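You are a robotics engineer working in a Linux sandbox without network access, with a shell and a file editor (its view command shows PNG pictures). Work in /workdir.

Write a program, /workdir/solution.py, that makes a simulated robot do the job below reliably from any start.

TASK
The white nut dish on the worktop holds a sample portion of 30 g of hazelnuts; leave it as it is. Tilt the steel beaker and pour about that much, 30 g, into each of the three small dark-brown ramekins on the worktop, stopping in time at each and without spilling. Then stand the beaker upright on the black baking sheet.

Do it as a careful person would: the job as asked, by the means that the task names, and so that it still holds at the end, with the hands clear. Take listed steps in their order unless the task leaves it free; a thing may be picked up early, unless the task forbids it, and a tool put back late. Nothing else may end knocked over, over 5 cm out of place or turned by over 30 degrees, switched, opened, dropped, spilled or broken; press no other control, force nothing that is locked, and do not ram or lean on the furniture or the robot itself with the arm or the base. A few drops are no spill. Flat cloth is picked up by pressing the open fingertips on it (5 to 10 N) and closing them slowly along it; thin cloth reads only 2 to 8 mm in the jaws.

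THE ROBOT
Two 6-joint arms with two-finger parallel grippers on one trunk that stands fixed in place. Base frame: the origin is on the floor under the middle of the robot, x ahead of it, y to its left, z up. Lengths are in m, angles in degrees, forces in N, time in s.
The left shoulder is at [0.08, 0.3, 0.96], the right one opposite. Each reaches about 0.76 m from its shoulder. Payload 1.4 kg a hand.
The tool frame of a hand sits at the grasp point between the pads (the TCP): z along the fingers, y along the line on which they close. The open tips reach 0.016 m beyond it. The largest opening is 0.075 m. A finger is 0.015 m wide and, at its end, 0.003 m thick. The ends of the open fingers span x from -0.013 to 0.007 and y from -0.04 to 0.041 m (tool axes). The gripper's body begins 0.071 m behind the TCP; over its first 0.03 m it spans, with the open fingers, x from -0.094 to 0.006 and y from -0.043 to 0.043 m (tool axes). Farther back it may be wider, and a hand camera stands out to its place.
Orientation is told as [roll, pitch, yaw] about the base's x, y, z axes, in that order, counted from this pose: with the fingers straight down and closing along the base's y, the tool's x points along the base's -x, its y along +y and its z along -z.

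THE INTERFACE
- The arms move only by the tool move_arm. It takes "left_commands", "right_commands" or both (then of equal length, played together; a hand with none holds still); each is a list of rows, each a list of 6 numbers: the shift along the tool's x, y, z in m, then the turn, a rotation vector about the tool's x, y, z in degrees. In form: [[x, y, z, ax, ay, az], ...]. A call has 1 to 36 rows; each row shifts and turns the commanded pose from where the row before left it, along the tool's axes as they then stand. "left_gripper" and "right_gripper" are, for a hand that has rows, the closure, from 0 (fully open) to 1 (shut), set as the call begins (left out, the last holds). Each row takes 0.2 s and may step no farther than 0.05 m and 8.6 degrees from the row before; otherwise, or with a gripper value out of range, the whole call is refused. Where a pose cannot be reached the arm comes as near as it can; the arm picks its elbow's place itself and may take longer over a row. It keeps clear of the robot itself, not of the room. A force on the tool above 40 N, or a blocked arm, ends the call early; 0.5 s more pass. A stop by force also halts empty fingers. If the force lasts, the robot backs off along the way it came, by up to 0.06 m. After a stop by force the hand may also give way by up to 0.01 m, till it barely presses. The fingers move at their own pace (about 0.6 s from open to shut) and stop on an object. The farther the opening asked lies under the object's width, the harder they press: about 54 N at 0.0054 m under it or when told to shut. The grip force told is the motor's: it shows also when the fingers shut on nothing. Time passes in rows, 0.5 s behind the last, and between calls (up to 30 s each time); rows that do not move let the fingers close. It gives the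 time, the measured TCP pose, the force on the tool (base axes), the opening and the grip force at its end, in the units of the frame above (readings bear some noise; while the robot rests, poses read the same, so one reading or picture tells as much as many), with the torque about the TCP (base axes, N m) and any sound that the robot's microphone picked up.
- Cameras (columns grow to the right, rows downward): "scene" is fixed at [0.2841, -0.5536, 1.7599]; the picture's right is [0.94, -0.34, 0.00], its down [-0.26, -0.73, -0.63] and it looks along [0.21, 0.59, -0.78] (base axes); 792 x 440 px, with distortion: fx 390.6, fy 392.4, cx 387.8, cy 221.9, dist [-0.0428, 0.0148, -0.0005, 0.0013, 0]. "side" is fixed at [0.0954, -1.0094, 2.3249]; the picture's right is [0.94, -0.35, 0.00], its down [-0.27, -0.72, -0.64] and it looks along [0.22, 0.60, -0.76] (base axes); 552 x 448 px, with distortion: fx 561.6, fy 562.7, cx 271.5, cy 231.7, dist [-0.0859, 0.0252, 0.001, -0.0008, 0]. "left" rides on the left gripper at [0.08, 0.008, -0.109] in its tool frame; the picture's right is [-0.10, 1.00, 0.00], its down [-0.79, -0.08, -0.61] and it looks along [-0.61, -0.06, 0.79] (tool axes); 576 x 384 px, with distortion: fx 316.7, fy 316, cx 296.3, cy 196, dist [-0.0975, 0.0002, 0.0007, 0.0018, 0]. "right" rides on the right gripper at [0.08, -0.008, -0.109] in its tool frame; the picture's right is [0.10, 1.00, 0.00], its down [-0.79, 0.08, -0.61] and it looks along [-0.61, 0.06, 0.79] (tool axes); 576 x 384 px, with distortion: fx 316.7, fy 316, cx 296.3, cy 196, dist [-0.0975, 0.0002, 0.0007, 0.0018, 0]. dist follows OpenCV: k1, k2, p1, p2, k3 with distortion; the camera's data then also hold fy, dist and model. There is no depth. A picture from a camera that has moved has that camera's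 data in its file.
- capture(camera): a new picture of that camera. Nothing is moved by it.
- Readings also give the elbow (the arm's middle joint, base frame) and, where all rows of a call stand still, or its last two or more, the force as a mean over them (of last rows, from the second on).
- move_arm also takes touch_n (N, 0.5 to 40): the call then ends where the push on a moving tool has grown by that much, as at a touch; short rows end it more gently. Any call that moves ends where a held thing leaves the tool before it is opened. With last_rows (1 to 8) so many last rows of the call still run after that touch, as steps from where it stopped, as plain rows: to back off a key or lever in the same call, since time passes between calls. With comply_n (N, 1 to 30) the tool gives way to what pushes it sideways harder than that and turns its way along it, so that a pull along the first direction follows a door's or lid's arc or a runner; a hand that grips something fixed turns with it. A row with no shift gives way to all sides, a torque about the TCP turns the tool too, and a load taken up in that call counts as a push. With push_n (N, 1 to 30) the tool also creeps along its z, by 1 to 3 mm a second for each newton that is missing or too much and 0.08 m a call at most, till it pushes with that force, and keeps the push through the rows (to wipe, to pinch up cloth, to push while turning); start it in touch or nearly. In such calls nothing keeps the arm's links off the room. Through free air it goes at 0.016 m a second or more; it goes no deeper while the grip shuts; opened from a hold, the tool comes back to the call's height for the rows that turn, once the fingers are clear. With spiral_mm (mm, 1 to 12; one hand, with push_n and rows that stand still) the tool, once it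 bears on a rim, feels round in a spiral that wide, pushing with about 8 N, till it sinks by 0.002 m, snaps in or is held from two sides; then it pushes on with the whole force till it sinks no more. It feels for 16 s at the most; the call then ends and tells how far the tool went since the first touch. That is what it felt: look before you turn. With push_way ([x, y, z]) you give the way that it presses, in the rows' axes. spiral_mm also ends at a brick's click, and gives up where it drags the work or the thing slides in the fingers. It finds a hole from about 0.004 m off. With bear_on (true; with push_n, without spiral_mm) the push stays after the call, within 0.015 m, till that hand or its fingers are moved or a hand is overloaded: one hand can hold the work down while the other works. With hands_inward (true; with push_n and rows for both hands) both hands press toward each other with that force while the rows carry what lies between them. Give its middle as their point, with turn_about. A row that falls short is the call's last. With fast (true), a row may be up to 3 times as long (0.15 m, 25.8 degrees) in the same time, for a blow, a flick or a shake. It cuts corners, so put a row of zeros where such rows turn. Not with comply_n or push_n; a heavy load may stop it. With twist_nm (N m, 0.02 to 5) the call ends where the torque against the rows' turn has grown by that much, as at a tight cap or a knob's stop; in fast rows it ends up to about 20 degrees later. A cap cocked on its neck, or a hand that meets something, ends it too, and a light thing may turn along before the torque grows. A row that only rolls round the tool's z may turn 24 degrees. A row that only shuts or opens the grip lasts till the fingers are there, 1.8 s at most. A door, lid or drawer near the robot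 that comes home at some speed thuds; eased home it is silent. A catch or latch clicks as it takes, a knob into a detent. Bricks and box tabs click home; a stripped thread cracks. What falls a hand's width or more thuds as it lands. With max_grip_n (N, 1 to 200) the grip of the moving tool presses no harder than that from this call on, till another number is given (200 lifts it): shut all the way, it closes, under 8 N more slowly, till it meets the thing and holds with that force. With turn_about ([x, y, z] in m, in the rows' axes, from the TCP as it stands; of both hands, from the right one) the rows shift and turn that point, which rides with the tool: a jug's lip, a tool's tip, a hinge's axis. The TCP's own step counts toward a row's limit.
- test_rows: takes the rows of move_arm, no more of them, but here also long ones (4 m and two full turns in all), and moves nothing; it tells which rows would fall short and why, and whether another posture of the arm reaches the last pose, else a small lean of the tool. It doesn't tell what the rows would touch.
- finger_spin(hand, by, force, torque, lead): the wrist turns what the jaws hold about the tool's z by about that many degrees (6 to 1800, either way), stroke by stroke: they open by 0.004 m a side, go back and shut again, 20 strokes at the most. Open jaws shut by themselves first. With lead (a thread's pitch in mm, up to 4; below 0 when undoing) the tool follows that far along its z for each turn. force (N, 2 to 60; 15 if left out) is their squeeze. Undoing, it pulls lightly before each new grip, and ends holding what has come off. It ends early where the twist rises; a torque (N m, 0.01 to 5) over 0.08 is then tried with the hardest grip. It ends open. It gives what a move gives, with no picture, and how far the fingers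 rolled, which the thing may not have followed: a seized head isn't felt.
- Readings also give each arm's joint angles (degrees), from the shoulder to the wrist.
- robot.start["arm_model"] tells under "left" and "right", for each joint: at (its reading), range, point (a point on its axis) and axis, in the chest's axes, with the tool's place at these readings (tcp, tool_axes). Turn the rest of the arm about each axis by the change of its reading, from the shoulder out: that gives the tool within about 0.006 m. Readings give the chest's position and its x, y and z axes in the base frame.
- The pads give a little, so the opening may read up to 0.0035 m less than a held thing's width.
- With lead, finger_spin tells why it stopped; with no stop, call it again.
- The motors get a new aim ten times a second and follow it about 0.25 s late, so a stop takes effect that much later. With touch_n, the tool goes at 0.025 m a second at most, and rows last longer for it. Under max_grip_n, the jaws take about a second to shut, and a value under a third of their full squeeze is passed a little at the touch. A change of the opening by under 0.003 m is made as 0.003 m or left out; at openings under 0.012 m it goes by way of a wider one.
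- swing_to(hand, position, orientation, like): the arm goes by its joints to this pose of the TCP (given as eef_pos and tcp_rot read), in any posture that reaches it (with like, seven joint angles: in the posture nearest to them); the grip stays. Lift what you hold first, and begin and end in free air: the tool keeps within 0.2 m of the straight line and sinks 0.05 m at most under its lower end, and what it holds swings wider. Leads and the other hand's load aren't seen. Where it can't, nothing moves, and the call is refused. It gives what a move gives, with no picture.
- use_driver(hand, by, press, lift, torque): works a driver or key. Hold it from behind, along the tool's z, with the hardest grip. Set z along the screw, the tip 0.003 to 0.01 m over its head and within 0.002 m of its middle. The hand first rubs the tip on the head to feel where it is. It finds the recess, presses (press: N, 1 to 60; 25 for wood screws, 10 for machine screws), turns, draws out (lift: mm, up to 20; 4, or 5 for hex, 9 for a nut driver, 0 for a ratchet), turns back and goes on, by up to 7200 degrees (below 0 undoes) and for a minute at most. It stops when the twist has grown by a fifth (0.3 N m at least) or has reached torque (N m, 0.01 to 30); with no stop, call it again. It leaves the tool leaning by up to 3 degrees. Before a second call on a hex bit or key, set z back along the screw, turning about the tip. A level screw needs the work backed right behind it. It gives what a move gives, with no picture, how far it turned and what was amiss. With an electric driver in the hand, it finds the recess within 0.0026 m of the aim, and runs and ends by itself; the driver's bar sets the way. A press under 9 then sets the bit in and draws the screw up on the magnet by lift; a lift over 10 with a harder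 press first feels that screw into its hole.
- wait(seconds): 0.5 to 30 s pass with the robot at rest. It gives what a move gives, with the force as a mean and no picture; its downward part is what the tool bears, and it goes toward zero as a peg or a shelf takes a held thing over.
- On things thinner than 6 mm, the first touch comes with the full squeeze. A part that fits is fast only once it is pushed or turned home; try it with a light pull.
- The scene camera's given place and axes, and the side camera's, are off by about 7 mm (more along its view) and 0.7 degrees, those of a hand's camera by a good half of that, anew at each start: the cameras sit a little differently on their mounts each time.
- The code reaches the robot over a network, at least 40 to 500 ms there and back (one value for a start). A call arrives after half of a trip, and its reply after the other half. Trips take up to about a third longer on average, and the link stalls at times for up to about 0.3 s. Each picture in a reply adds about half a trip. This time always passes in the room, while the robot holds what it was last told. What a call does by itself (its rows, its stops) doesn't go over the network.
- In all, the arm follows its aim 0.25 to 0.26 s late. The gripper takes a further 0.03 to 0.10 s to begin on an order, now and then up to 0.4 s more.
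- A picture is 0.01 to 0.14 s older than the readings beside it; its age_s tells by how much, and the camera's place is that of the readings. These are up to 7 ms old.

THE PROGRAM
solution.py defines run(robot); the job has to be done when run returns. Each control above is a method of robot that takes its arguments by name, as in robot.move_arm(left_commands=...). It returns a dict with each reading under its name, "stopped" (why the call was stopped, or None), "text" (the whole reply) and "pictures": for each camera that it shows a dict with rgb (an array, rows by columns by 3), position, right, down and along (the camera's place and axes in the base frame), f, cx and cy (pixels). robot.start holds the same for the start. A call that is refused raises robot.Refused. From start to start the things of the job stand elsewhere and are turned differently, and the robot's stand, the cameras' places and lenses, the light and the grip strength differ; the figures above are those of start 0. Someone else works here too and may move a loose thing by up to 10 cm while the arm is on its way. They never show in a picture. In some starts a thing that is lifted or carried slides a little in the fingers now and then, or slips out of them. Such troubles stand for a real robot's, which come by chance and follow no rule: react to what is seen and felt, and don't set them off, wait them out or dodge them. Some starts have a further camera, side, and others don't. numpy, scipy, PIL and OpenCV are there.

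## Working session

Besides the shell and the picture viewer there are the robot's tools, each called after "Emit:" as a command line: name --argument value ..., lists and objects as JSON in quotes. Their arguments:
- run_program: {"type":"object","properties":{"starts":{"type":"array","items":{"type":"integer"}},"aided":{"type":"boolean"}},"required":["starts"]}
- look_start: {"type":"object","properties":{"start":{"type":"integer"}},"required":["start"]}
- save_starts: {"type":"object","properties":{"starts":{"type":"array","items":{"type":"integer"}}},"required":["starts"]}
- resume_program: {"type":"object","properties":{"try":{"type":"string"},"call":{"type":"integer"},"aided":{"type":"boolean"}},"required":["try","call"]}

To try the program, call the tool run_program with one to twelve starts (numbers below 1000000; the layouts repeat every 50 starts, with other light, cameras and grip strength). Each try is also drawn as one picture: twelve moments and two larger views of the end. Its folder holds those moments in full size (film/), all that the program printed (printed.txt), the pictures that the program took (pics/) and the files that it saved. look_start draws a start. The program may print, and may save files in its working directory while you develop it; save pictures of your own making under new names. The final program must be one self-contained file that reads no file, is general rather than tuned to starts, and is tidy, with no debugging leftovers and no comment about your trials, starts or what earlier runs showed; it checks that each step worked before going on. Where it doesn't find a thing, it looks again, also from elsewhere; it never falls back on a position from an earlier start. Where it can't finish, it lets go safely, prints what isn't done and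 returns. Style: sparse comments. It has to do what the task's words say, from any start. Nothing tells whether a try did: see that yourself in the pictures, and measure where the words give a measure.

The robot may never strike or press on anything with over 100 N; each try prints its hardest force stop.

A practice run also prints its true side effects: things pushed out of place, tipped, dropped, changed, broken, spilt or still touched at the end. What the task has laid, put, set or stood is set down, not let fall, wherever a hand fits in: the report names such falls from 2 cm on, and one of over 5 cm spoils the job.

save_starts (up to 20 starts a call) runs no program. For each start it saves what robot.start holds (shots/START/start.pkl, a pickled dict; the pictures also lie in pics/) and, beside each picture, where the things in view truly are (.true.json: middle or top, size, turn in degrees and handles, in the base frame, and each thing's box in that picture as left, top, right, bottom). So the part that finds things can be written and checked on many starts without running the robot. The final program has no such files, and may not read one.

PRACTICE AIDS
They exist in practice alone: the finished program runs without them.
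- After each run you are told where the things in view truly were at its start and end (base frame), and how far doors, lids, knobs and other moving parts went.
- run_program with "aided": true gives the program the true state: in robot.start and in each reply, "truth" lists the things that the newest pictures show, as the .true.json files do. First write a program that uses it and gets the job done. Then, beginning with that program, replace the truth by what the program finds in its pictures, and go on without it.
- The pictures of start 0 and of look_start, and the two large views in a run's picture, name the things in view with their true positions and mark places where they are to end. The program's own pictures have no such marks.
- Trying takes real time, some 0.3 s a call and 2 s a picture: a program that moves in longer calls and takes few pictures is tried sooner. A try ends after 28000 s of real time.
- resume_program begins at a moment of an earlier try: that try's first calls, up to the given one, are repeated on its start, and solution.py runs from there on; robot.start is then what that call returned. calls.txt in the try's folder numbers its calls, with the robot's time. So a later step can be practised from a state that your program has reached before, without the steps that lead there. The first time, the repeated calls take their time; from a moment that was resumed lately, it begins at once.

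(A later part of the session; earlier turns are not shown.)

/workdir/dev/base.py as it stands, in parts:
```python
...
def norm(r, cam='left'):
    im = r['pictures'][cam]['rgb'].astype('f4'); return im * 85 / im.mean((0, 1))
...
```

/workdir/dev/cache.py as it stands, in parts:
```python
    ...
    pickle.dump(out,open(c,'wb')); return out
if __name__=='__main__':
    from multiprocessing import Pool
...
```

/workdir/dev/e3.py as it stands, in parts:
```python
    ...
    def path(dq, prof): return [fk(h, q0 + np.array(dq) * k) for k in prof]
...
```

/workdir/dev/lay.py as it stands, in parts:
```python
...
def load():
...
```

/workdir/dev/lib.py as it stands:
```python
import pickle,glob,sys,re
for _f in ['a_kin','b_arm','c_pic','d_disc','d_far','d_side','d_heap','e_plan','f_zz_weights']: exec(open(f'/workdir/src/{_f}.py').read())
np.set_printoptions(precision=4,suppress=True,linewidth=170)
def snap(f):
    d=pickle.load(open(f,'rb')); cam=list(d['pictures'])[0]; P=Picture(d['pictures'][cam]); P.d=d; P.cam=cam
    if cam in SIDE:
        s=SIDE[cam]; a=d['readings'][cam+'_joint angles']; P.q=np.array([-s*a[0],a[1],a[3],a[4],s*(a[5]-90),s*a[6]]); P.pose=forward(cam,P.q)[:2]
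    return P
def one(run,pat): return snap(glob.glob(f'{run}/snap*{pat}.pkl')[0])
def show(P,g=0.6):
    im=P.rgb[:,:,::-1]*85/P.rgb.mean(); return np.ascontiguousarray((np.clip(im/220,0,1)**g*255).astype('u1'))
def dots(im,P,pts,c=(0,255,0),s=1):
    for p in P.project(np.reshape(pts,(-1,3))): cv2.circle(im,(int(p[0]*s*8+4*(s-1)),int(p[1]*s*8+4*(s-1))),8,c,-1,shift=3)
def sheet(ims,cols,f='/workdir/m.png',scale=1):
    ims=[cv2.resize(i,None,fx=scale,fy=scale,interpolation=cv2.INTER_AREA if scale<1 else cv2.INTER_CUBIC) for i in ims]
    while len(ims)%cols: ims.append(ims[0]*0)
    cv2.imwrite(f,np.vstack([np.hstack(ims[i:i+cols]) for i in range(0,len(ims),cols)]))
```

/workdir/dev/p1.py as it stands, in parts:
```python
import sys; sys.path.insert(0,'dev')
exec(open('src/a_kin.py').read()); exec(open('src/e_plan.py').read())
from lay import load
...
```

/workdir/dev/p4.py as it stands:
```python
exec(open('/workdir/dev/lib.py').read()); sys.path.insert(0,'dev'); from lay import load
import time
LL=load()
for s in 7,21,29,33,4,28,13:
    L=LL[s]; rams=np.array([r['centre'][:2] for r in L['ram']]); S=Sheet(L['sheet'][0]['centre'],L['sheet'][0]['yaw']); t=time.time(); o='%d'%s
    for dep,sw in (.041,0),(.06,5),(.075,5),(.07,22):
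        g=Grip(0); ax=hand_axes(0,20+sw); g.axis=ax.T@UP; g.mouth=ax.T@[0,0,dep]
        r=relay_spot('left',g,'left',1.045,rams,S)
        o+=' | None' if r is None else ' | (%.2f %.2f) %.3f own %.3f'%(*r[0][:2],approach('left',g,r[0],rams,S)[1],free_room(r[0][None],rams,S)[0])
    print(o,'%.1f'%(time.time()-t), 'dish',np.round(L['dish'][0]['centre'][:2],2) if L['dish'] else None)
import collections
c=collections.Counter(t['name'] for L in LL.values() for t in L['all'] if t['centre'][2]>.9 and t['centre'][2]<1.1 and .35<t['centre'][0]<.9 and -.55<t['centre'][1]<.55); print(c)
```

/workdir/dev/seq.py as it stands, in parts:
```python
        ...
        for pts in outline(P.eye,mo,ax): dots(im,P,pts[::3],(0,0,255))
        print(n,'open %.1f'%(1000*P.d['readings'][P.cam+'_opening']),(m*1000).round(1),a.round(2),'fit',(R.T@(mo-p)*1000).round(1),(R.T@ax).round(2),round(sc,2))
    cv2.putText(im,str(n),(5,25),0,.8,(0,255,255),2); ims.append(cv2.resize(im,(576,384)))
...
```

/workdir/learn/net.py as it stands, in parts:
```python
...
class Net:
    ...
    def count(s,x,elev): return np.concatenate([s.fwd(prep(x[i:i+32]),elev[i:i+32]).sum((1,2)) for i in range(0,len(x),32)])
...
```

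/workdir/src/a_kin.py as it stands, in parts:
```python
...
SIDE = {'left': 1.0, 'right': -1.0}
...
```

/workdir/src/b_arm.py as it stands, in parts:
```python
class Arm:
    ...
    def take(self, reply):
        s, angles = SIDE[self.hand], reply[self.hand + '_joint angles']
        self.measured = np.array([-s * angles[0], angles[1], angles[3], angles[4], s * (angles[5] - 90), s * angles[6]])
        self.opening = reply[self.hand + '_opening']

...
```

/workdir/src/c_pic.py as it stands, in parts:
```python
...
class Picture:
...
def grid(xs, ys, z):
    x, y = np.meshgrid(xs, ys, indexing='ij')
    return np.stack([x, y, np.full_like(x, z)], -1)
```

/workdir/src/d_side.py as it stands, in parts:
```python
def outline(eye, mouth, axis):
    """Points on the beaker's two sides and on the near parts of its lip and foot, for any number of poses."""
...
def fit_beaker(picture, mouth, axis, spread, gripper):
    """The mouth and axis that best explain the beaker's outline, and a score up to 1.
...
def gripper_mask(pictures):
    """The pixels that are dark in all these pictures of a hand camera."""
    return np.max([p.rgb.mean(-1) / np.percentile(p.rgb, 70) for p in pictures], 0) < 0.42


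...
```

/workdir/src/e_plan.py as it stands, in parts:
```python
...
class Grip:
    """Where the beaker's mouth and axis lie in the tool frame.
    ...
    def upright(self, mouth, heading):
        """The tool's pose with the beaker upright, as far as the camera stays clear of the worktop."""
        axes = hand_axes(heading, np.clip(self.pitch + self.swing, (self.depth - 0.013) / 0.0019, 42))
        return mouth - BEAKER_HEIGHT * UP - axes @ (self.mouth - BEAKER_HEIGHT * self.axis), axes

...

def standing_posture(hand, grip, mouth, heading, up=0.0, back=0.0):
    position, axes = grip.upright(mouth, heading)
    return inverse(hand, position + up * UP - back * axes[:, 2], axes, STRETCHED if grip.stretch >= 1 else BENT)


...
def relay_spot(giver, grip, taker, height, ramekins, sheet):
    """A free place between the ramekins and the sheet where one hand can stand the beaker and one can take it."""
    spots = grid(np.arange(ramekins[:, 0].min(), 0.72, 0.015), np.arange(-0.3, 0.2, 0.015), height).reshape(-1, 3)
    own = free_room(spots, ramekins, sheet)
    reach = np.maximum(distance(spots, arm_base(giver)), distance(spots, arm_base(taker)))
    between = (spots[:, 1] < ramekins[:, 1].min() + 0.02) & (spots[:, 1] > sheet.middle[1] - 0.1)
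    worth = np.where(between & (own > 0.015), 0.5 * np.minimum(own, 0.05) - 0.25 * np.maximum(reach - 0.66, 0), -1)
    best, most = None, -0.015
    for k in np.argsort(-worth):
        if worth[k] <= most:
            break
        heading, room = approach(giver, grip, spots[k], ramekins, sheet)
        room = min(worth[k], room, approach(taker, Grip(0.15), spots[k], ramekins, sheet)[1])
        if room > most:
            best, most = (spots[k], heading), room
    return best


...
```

View /workdir/runs/020_start21/film.png

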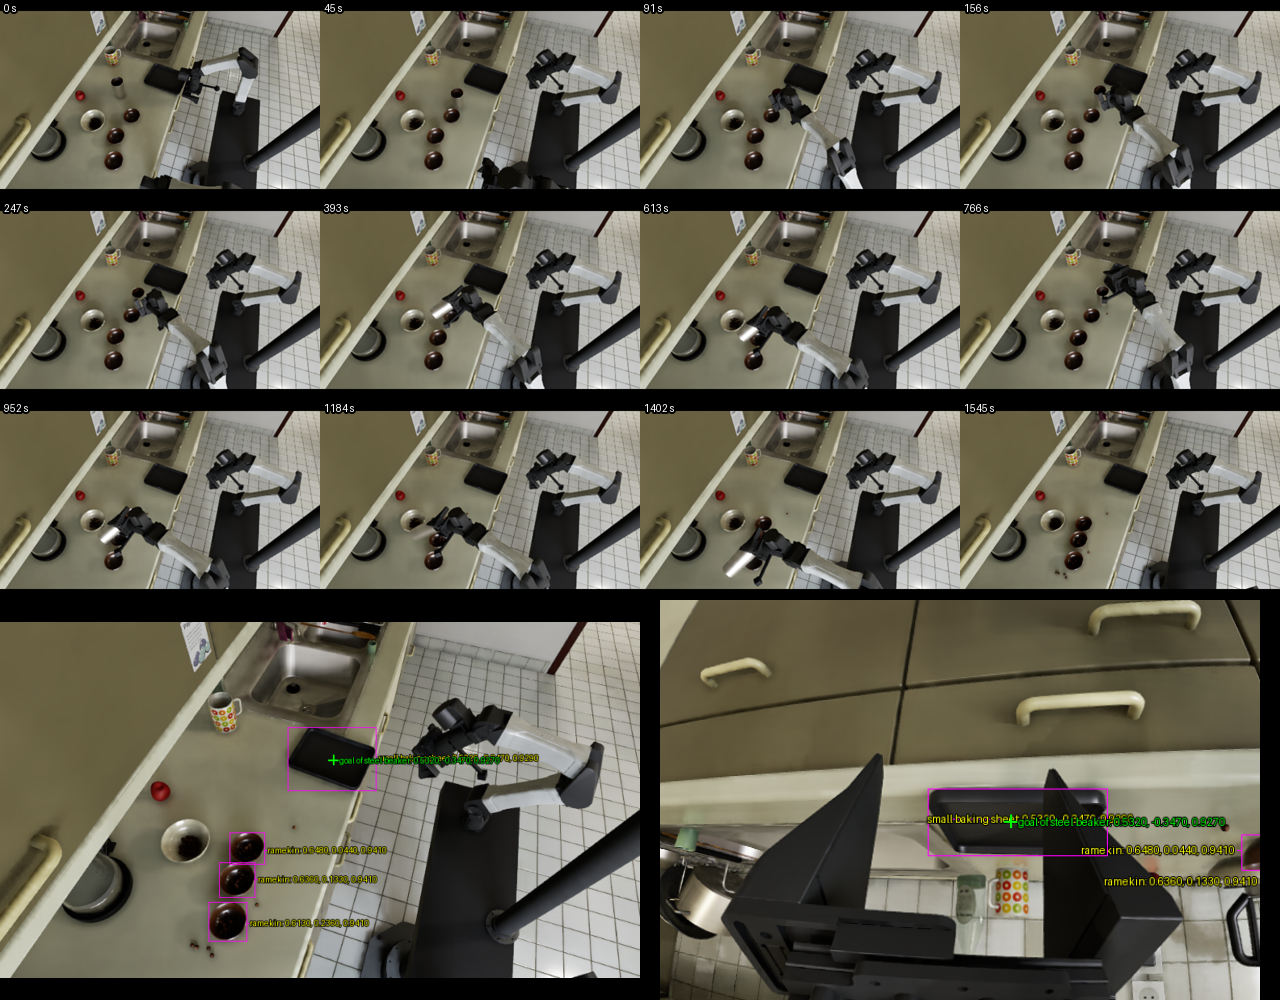

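```bash
cd /workdir && python - <<'E'
def sub(f, a, b, n=1):
    s=open(f).read(); assert s.count(a)>=1, (f,a); open(f,'w').write(s.replace(a,b,n))
P='src/e_plan.py'
sub(P,"/ 0.0019, 42))","/ 0.0019, 34))")
sub(P,"np.arange(ramekins[:, 0].min(), 0.72, 0.015), np.arange(-0.3, 0.2, 0.015), height).reshape(-1, 3)","np.arange(nearest, 0.72, 0.015), np.arange(-0.3, 0.2, 0.015), height).reshape(-1, 3)")
sub(P,"    spots = grid(np.arange(nearest","    nearest = min(ramekins[:, 0].min(), sheet.middle[0])\n    spots = grid(np.arange(nearest")
E
python dev/p4.py | head -7; python - <<'E'
import sys; sys.path.insert(0,'/workdir/dev')
from lay import load
import numpy as np
print(sorted((round(L['sheet'][0]['centre'][0]-L['handle'][0][0],3),s) for s,L in load().items() if L['handle'])[:6])
print(sorted((round(min(r['centre'][0] for r in L['ram'])-L['handle'][0][0],3),s) for s,L in load().items() if L['handle'])[:6])
E
cd /workdir; grep -n "c2[3-9][0-9]" runs/020_start2/printed.txt | cut -c1-200; grep -n "o6[45]" runs/020_start21/printed.txt | cut -c1-200
```

```text
7 | (0.46 -0.24) 0.025 own 0.051 | (0.46 -0.24) 0.025 own 0.051 | (0.46 -0.22) 0.021 own 0.036 | (0.46 -0.22) 0.025 own 0.036 0.4 dish None
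21 | (0.55 -0.13) 0.025 own 0.068 | (0.55 -0.13) 0.025 own 0.068 | (0.55 -0.13) 0.025 own 0.068 | (0.55 -0.13) 0.025 own 0.068 0.1 dish None
29 | (0.56 -0.19) 0.025 own 0.043 | (0.56 -0.18) 0.025 own 0.028 | None | None 3.0 dish None
33 | (0.60 -0.12) 0.022 own 0.029 | (0.60 -0.12) 0.022 own 0.029 | (0.49 -0.22) -0.014 own 0.022 | (0.49 -0.22) -0.008 own 0.022 1.0 dish None
4 | (0.61 -0.10) 0.021 own 0.068 | (0.61 -0.10) 0.021 own 0.068 | (0.61 -0.07) 0.021 own 0.039 | (0.61 -0.07) 0.020 own 0.039 0.7 dish None
28 | (0.59 -0.04) 0.018 own 0.045 | (0.59 -0.04) 0.019 own 0.045 | (0.59 -0.04) 0.017 own 0.045 | (0.59 -0.04) 0.020 own 0.045 1.0 dish None
13 | (0.53 -0.12) 0.025 own 0.093 | (0.53 -0.12) 0.025 own 0.093 | (0.53 -0.12) 0.025 own 0.093 | (0.53 -0.12) 0.025 own 0.093 0.1 dish None
[(0.077, 10), (0.094, 32), (0.095, 4), (0.098, 6), (0.114, 21), (0.127, 25)]
[(0.039, 2), (0.042, 35), (0.044, 31), (0.048, 5), (0.054, 19), (0.056, 12)]
14:pick left c237 [531,-38,1054] stretch 0.00 rise 0.009 load 0.31 o63.6 sw0 [-37,-13]
15:fill 1 l c261 :0 87:0 88.5:0 90:1 91.5:1 93:0 94.5:1 96:0 97.5:2 98.5:3 99.5:8 9 o60.5 sw8 [-62,-25]
16:put left c271 [528,-30,1054] [1,-11,1] o60.5 sw8 [-62,-25]
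17:pick left c285 [533,-43,1054] stretch 0.00 rise 0.011 load 0.22 o63.6 sw-1 [-36,-13]
33:pick left c484 [605,-145,1047] stretch 0.00 rise -0.001 load 0.23 o65.7 sw-1 [-39,-12]
34:fill 2 l c570 :24 86:24 86.5:24 87:23 87.5:24 88:25 88.5:23 89:22 89.5:21 90:22 90.5:24 24 91:23 91.5:22 92:23 92.5:24 93:24 93.5:24 94:24 94.5:24 95:24 95.5:21 96:24 96.5:23 97:23 97.5:24 98:24 98
37:put left c582 [602,-45,1044] [-4,-14,44] o65.4 sw19 [-45,-17]
42:pick left c670 [618,-87,1046] stretch 0.00 rise -0.002 load 0.28 o65.7 sw0 [-43,-14]
```

```bash
cd /workdir && cat > dev/wide.py <<'E'
exec(open('/workdir/dev/lib.py').read())
HELD=np.array([0.005, 0.002, 0.007, 0.09, 0.035]); WIDE=np.array([0.012,0.002,0.02,0.25,0.035])
ims=[]
for run,calls in eval(sys.argv[1]):
    fs=sorted(glob.glob(f'/workdir/runs/{run}/snap_*'),key=lambda f:int(f.split('snap_')[1].split('_')[0]))
    todo=list(calls)
    for f in fs:
        if not todo: break
        if '_far' in f or 'beaker' in f or 'standing' in f: continue
        P=snap(f)
        if P.d['call']<todo[0]: continue
        todo.pop(0); im=show(P); m,a=P.d['grip']; p,R=P.pose; g=Grip(0); o=''
        for sp,c,(m0,a0) in (HELD,(0,0,255),(m,a)),(WIDE,(0,255,0),(m,a)):
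            mo,ax,sc=fit_beaker(P,p+R@m0,R@a0,sp,np.zeros(P.rgb.shape[:2],bool))
            for pts in outline(P.eye,mo,ax): dots(im,P,pts[::3],c)
            o+=' | depth %.0f sw %.0f off %.0f sc %.2f'%(1000*(mo-p)@ax,np.degrees(np.arcsin(-(R.T@ax)[2]))-20,1000*np.linalg.norm(np.cross(mo-p,ax)),sc)
        print(run,P.d['call'],'open %.1f'%(1000*P.d['readings'][P.cam+'_opening']),o)
        cv2.putText(im,str(P.d['call']),(5,25),0,.8,(0,255,255),2); ims.append(cv2.resize(im,(576,384)))
sheet(ims,4,scale=.55)
E
python dev/wide.py "[('020_start21',[20,60,485,490,520,574,671,680]),('020_start2',[66,286,290,300]),('020_start26',[66,126,196,60])]"
```

```text
020_start21 20 open 68.8  | depth 30 sw -9 off 6 sc 0.89 | depth 21 sw -10 off 1 sc 0.91
020_start21 61 open 62.7  | depth 43 sw -0 off 5 sc 0.94 | depth 43 sw -1 off 5 sc 0.93
020_start21 486 open 65.7  | depth 49 sw -5 off 4 sc 0.76 | depth 49 sw -6 off 4 sc 0.75
020_start21 490 open 65.7  | depth 50 sw -4 off 4 sc 0.75 | depth 51 sw -5 off 4 sc 0.75
020_start21 520 open 65.4  | depth 47 sw 12 off 11 sc 0.73 | depth 47 sw 12 off 11 sc 0.73
020_start21 575 open 65.4  | depth 48 sw 20 off 19 sc 0.86 | depth 48 sw 20 off 19 sc 0.85
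020_start21 672 open 65.4  | depth 55 sw -2 off 5 sc 0.79 | depth 55 sw -2 off 5 sc 0.79
020_start21 680 open 65.4  | depth 52 sw -3 off 6 sc 0.78 | depth 54 sw -4 off 7 sc 0.77
020_start2 67 open 62.2  | depth 55 sw 14 off 7 sc 0.84 | depth 54 sw 13 off 6 sc 0.86
020_start2 287 open 63.3  | depth 38 sw -0 off 3 sc 0.94 | depth 38 sw -0 off 3 sc 0.94
020_start2 291 open 63.3  | depth 38 sw -1 off 2 sc 0.95 | depth 48 sw 0 off 5 sc 0.94
020_start2 301 open 63.0  | depth 47 sw 1 off 3 sc 0.95 | depth 50 sw 1 off 4 sc 0.96
020_start26 67 open 61.2  | depth 65 sw 10 off 7 sc 0.85 | depth 65 sw 10 off 7 sc 0.85
020_start26 127 open 61.9  | depth 48 sw 16 off 6 sc 0.96 | depth 48 sw 16 off 6 sc 0.96
020_start26 197 open 60.5  | depth 60 sw 24 off 15 sc 0.92 | depth 57 sw 25 off 18 sc 0.95
020_start26 221 open 62.9  | depth 47 sw -3 off 6 sc 0.96 | depth 47 sw -3 off 6 sc 0.96<string>:10: RuntimeWarning: invalid value encountered in sqrt
```

View /workdir/m.png

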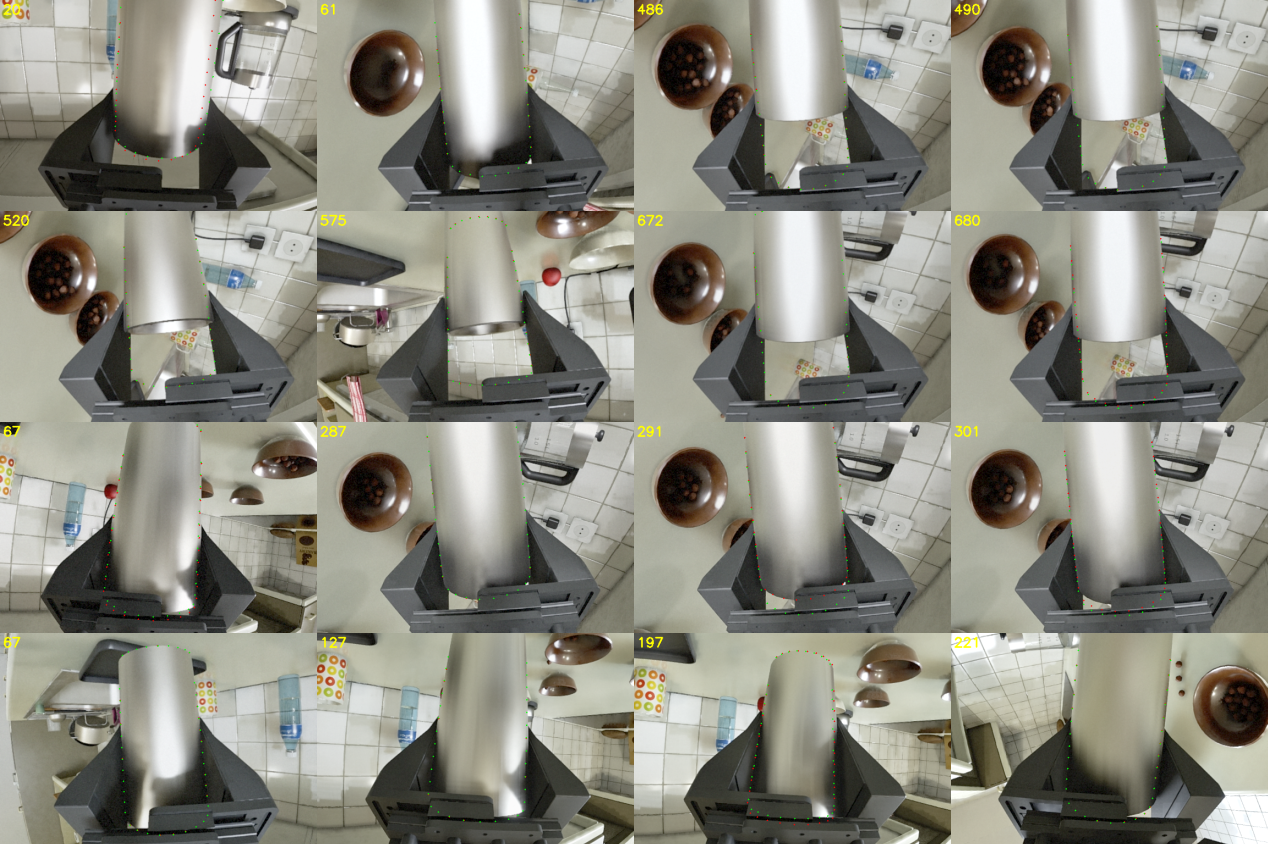

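```bash
cd /workdir && cat > dev/wide.py <<'E'
exec(open('/workdir/dev/lib.py').read())
HELD=np.array([0.005, 0.002, 0.007, 0.09, 0.035]); WIDE=np.array([0.012,0.002,0.02,0.25,0.035]); ims=[]
def held(run):
    fs=sorted(glob.glob(f'/workdir/runs/{run}/snap_*'),key=lambda f:int(f.split('snap_')[1].split('_')[0]))
    st=pickle.load(open('/workdir/shots/%s/start.pkl'%run.split('start')[1],'rb')); ev={h:[Picture(st['pictures'][h])] for h in SIDE}; mask={}
    for f in fs:
        if '_far' in f or 'grab' in f or 'count' in f: continue
        P=snap(f)
        if 'beaker' in f: ev[P.cam][1:]=[P]; continue
        if 'standing' in f and P.d['readings'][P.cam+'_opening']>.073: mask[P.cam]=gripper_mask(ev[P.cam]+[P]); continue
        if P.d['readings'][P.cam+'_opening']>.073 or P.d['grip'] is None: continue
        P.mask=mask[P.cam]; yield P
if __name__=='__main__':
  for run,calls in eval(sys.argv[1]):
    todo=list(calls)
    for P in held(run):
        if not todo: break
        if P.d['call']<todo[0]: continue
        todo.pop(0); im=show(P); m,a=P.d['grip']; p,R=P.pose; g=Grip(0); o=''
        for sp,c,(m0,a0) in (HELD,(0,0,255),(m,a)),(WIDE,(0,255,0),(m,a)),(HELD*[1,1,1,2,1],(255,0,0),(.008*a,a)):
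            mo,ax,sc=fit_beaker(P,p+R@m0,R@a0,sp,P.mask)
            for pts in outline(P.eye,mo,ax): dots(im,P,pts[::3],c)
            o+=' | depth %.0f sw %.0f off %.0f sc %.2f'%(1000*(mo-p)@ax,np.degrees(np.arcsin(-(R.T@ax)[2]))-20,1000*np.linalg.norm(np.cross(mo-p,ax)),sc)
        print(run,P.d['call'],'open %.1f'%(1000*P.d['readings'][P.cam+'_opening']),o)
        cv2.putText(im,str(P.d['call']),(5,25),0,.8,(0,255,255),2); ims.append(cv2.resize(im,(576,384)))
  sheet(ims,4,scale=.55)
E
python dev/wide.py "[('020_start21',[20,60,485,490,520,574,671,680]),('020_start2',[66,286,290,300]),('020_start26',[66,126,196,60])]" 2>&1 | grep -v Warn
python - <<'E'
import sys; sys.argv=['x']; __name__='m'
exec(open('/workdir/dev/wide.py').read())
for run in '020_start26','020_start19','020_start2':
    print(run,' '.join('%d:%.1f/%.0f'%(P.d['call'],1000*P.d['readings'][P.cam+'_opening'],P.d['readings'][P.cam+'_grip_force']) for P in itertools.islice(held(run),0,60,2)))
E
```

```text
020_start21 20 open 68.8  | depth 30 sw -9 off 6 sc 0.89 | depth 21 sw -9 off 1 sc 0.90 | depth 21 sw -10 off 1 sc 0.91
020_start21 61 open 62.7  | depth 44 sw 0 off 4 sc 0.91 | depth 44 sw 0 off 4 sc 0.91 | depth 32 sw -1 off 7 sc 0.82
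020_start21 486 open 65.7  | depth 45 sw -6 off 3 sc 0.70 | depth 45 sw -6 off 3 sc 0.71 | depth 1 sw 4 off 3 sc 0.84
020_start21 490 open 65.7  | depth 48 sw -5 off 4 sc 0.71 | depth 48 sw -5 off 4 sc 0.71 | depth 3 sw 5 off 4 sc 0.83
020_start21 520 open 65.4  | depth 47 sw 10 off 11 sc 0.67 | depth 10 sw 26 off 7 sc 0.98 | depth 10 sw 26 off 6 sc 0.99
020_start21 575 open 65.4  | depth 46 sw 23 off 18 sc 0.82 | depth 9 sw 27 off 24 sc 0.98 | depth 10 sw 27 off 17 sc 0.93
020_start21 672 open 65.4  | depth 51 sw -3 off 4 sc 0.69 | depth 18 sw 12 off 22 sc 0.84 | depth 11 sw 5 off 4 sc 0.85
020_start21 680 open 65.4  | depth 54 sw -3 off 7 sc 0.69 | depth 54 sw -3 off 7 sc 0.69 | depth 10 sw 5 off 3 sc 0.87
020_start2 67 open 62.2  | depth 50 sw 17 off 7 sc 0.77 | depth 50 sw 16 off 6 sc 0.78 | depth 26 sw 20 off 5 sc 0.73
020_start2 287 open 63.3  | depth 38 sw -0 off 3 sc 0.91 | depth 38 sw -0 off 3 sc 0.91 | depth 38 sw -0 off 3 sc 0.91
020_start2 291 open 63.3  | depth 39 sw -1 off 2 sc 0.91 | depth 39 sw -1 off 2 sc 0.91 | depth 36 sw -0 off 2 sc 0.89
020_start2 301 open 63.0  | depth 41 sw 1 off 2 sc 0.90 | depth 41 sw 1 off 2 sc 0.90 | depth 34 sw 2 off 1 sc 0.82
020_start26 67 open 61.2  | depth 66 sw 13 off 4 sc 0.72 | depth 66 sw 13 off 4 sc 0.72 | depth 26 sw 12 off 12 sc 0.73
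020_start26 127 open 61.9  | depth 36 sw 18 off 4 sc 0.88 | depth 36 sw 18 off 4 sc 0.88 | depth 23 sw 19 off 2 sc 0.75
020_start26 197 open 60.5  | depth 56 sw 27 off 18 sc 0.87 | depth 56 sw 27 off 18 sc 0.86 | depth 38 sw 21 off 3 sc 0.64
020_start26 221 open 62.9  | depth 42 sw -2 off 6 sc 0.88 | depth 42 sw -2 off 6 sc 0.88 | depth 26 sw -0 off 4 sc 0.76
020_start26 18:67.7/46 22:67.7/46 26:67.7/46 30:64.9/46 34:63.2/49 38:63.2/49 42:63.2/47 46:63.2/48 50:62.6/44 54:61.5/49 57:61.5/50 61:61.5/50 65:60.9/47 93:67.3/49 97:64.9/53 101:62.6/47 105:62.6/48 109:62.6/47 113:62.6/48 117:62.2/46 121:62.2/46 125:61.9/45 149:63.6/53 153:63.6/52 157:63.6/53 161:62.9/50 165:62.6/48 169:62.6/48 173:62.6/49 177:62.6/48
020_start19 20:68.3/57 24:67.5/52 28:67.5/52 32:67.3/52 36:67.3/52 40:67.3/52 44:63.7/50 48:63.7/50 52:63.3/47 56:63.3/47 60:63.3/48 63:63.3/48 66:63.3/48 70:63.3/48 74:63.3/48 78:62.4/55 82:62.3/54 85:62.3/54
020_start2 22:66.9/57 26:66.9/57 30:66.9/57 34:63.3/56 38:62.7/53 42:62.7/52 46:62.7/52 50:62.7/52 54:62.4/51 58:62.2/49 62:62.2/49 65:62.2/49 90:68.3/55 94:67.5/51 98:67.5/51 102:66.6/57 105:66.4/56 108:63.8/57 112:63.8/57 116:63.3/54 119:63.3/54 122:63.3/54 125:63.0/53 128:63.0/54 131:63.0/53 134:63.0/53 137:63.0/54 140:63.0/53 143:63.0/53 147:63.0/53
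```

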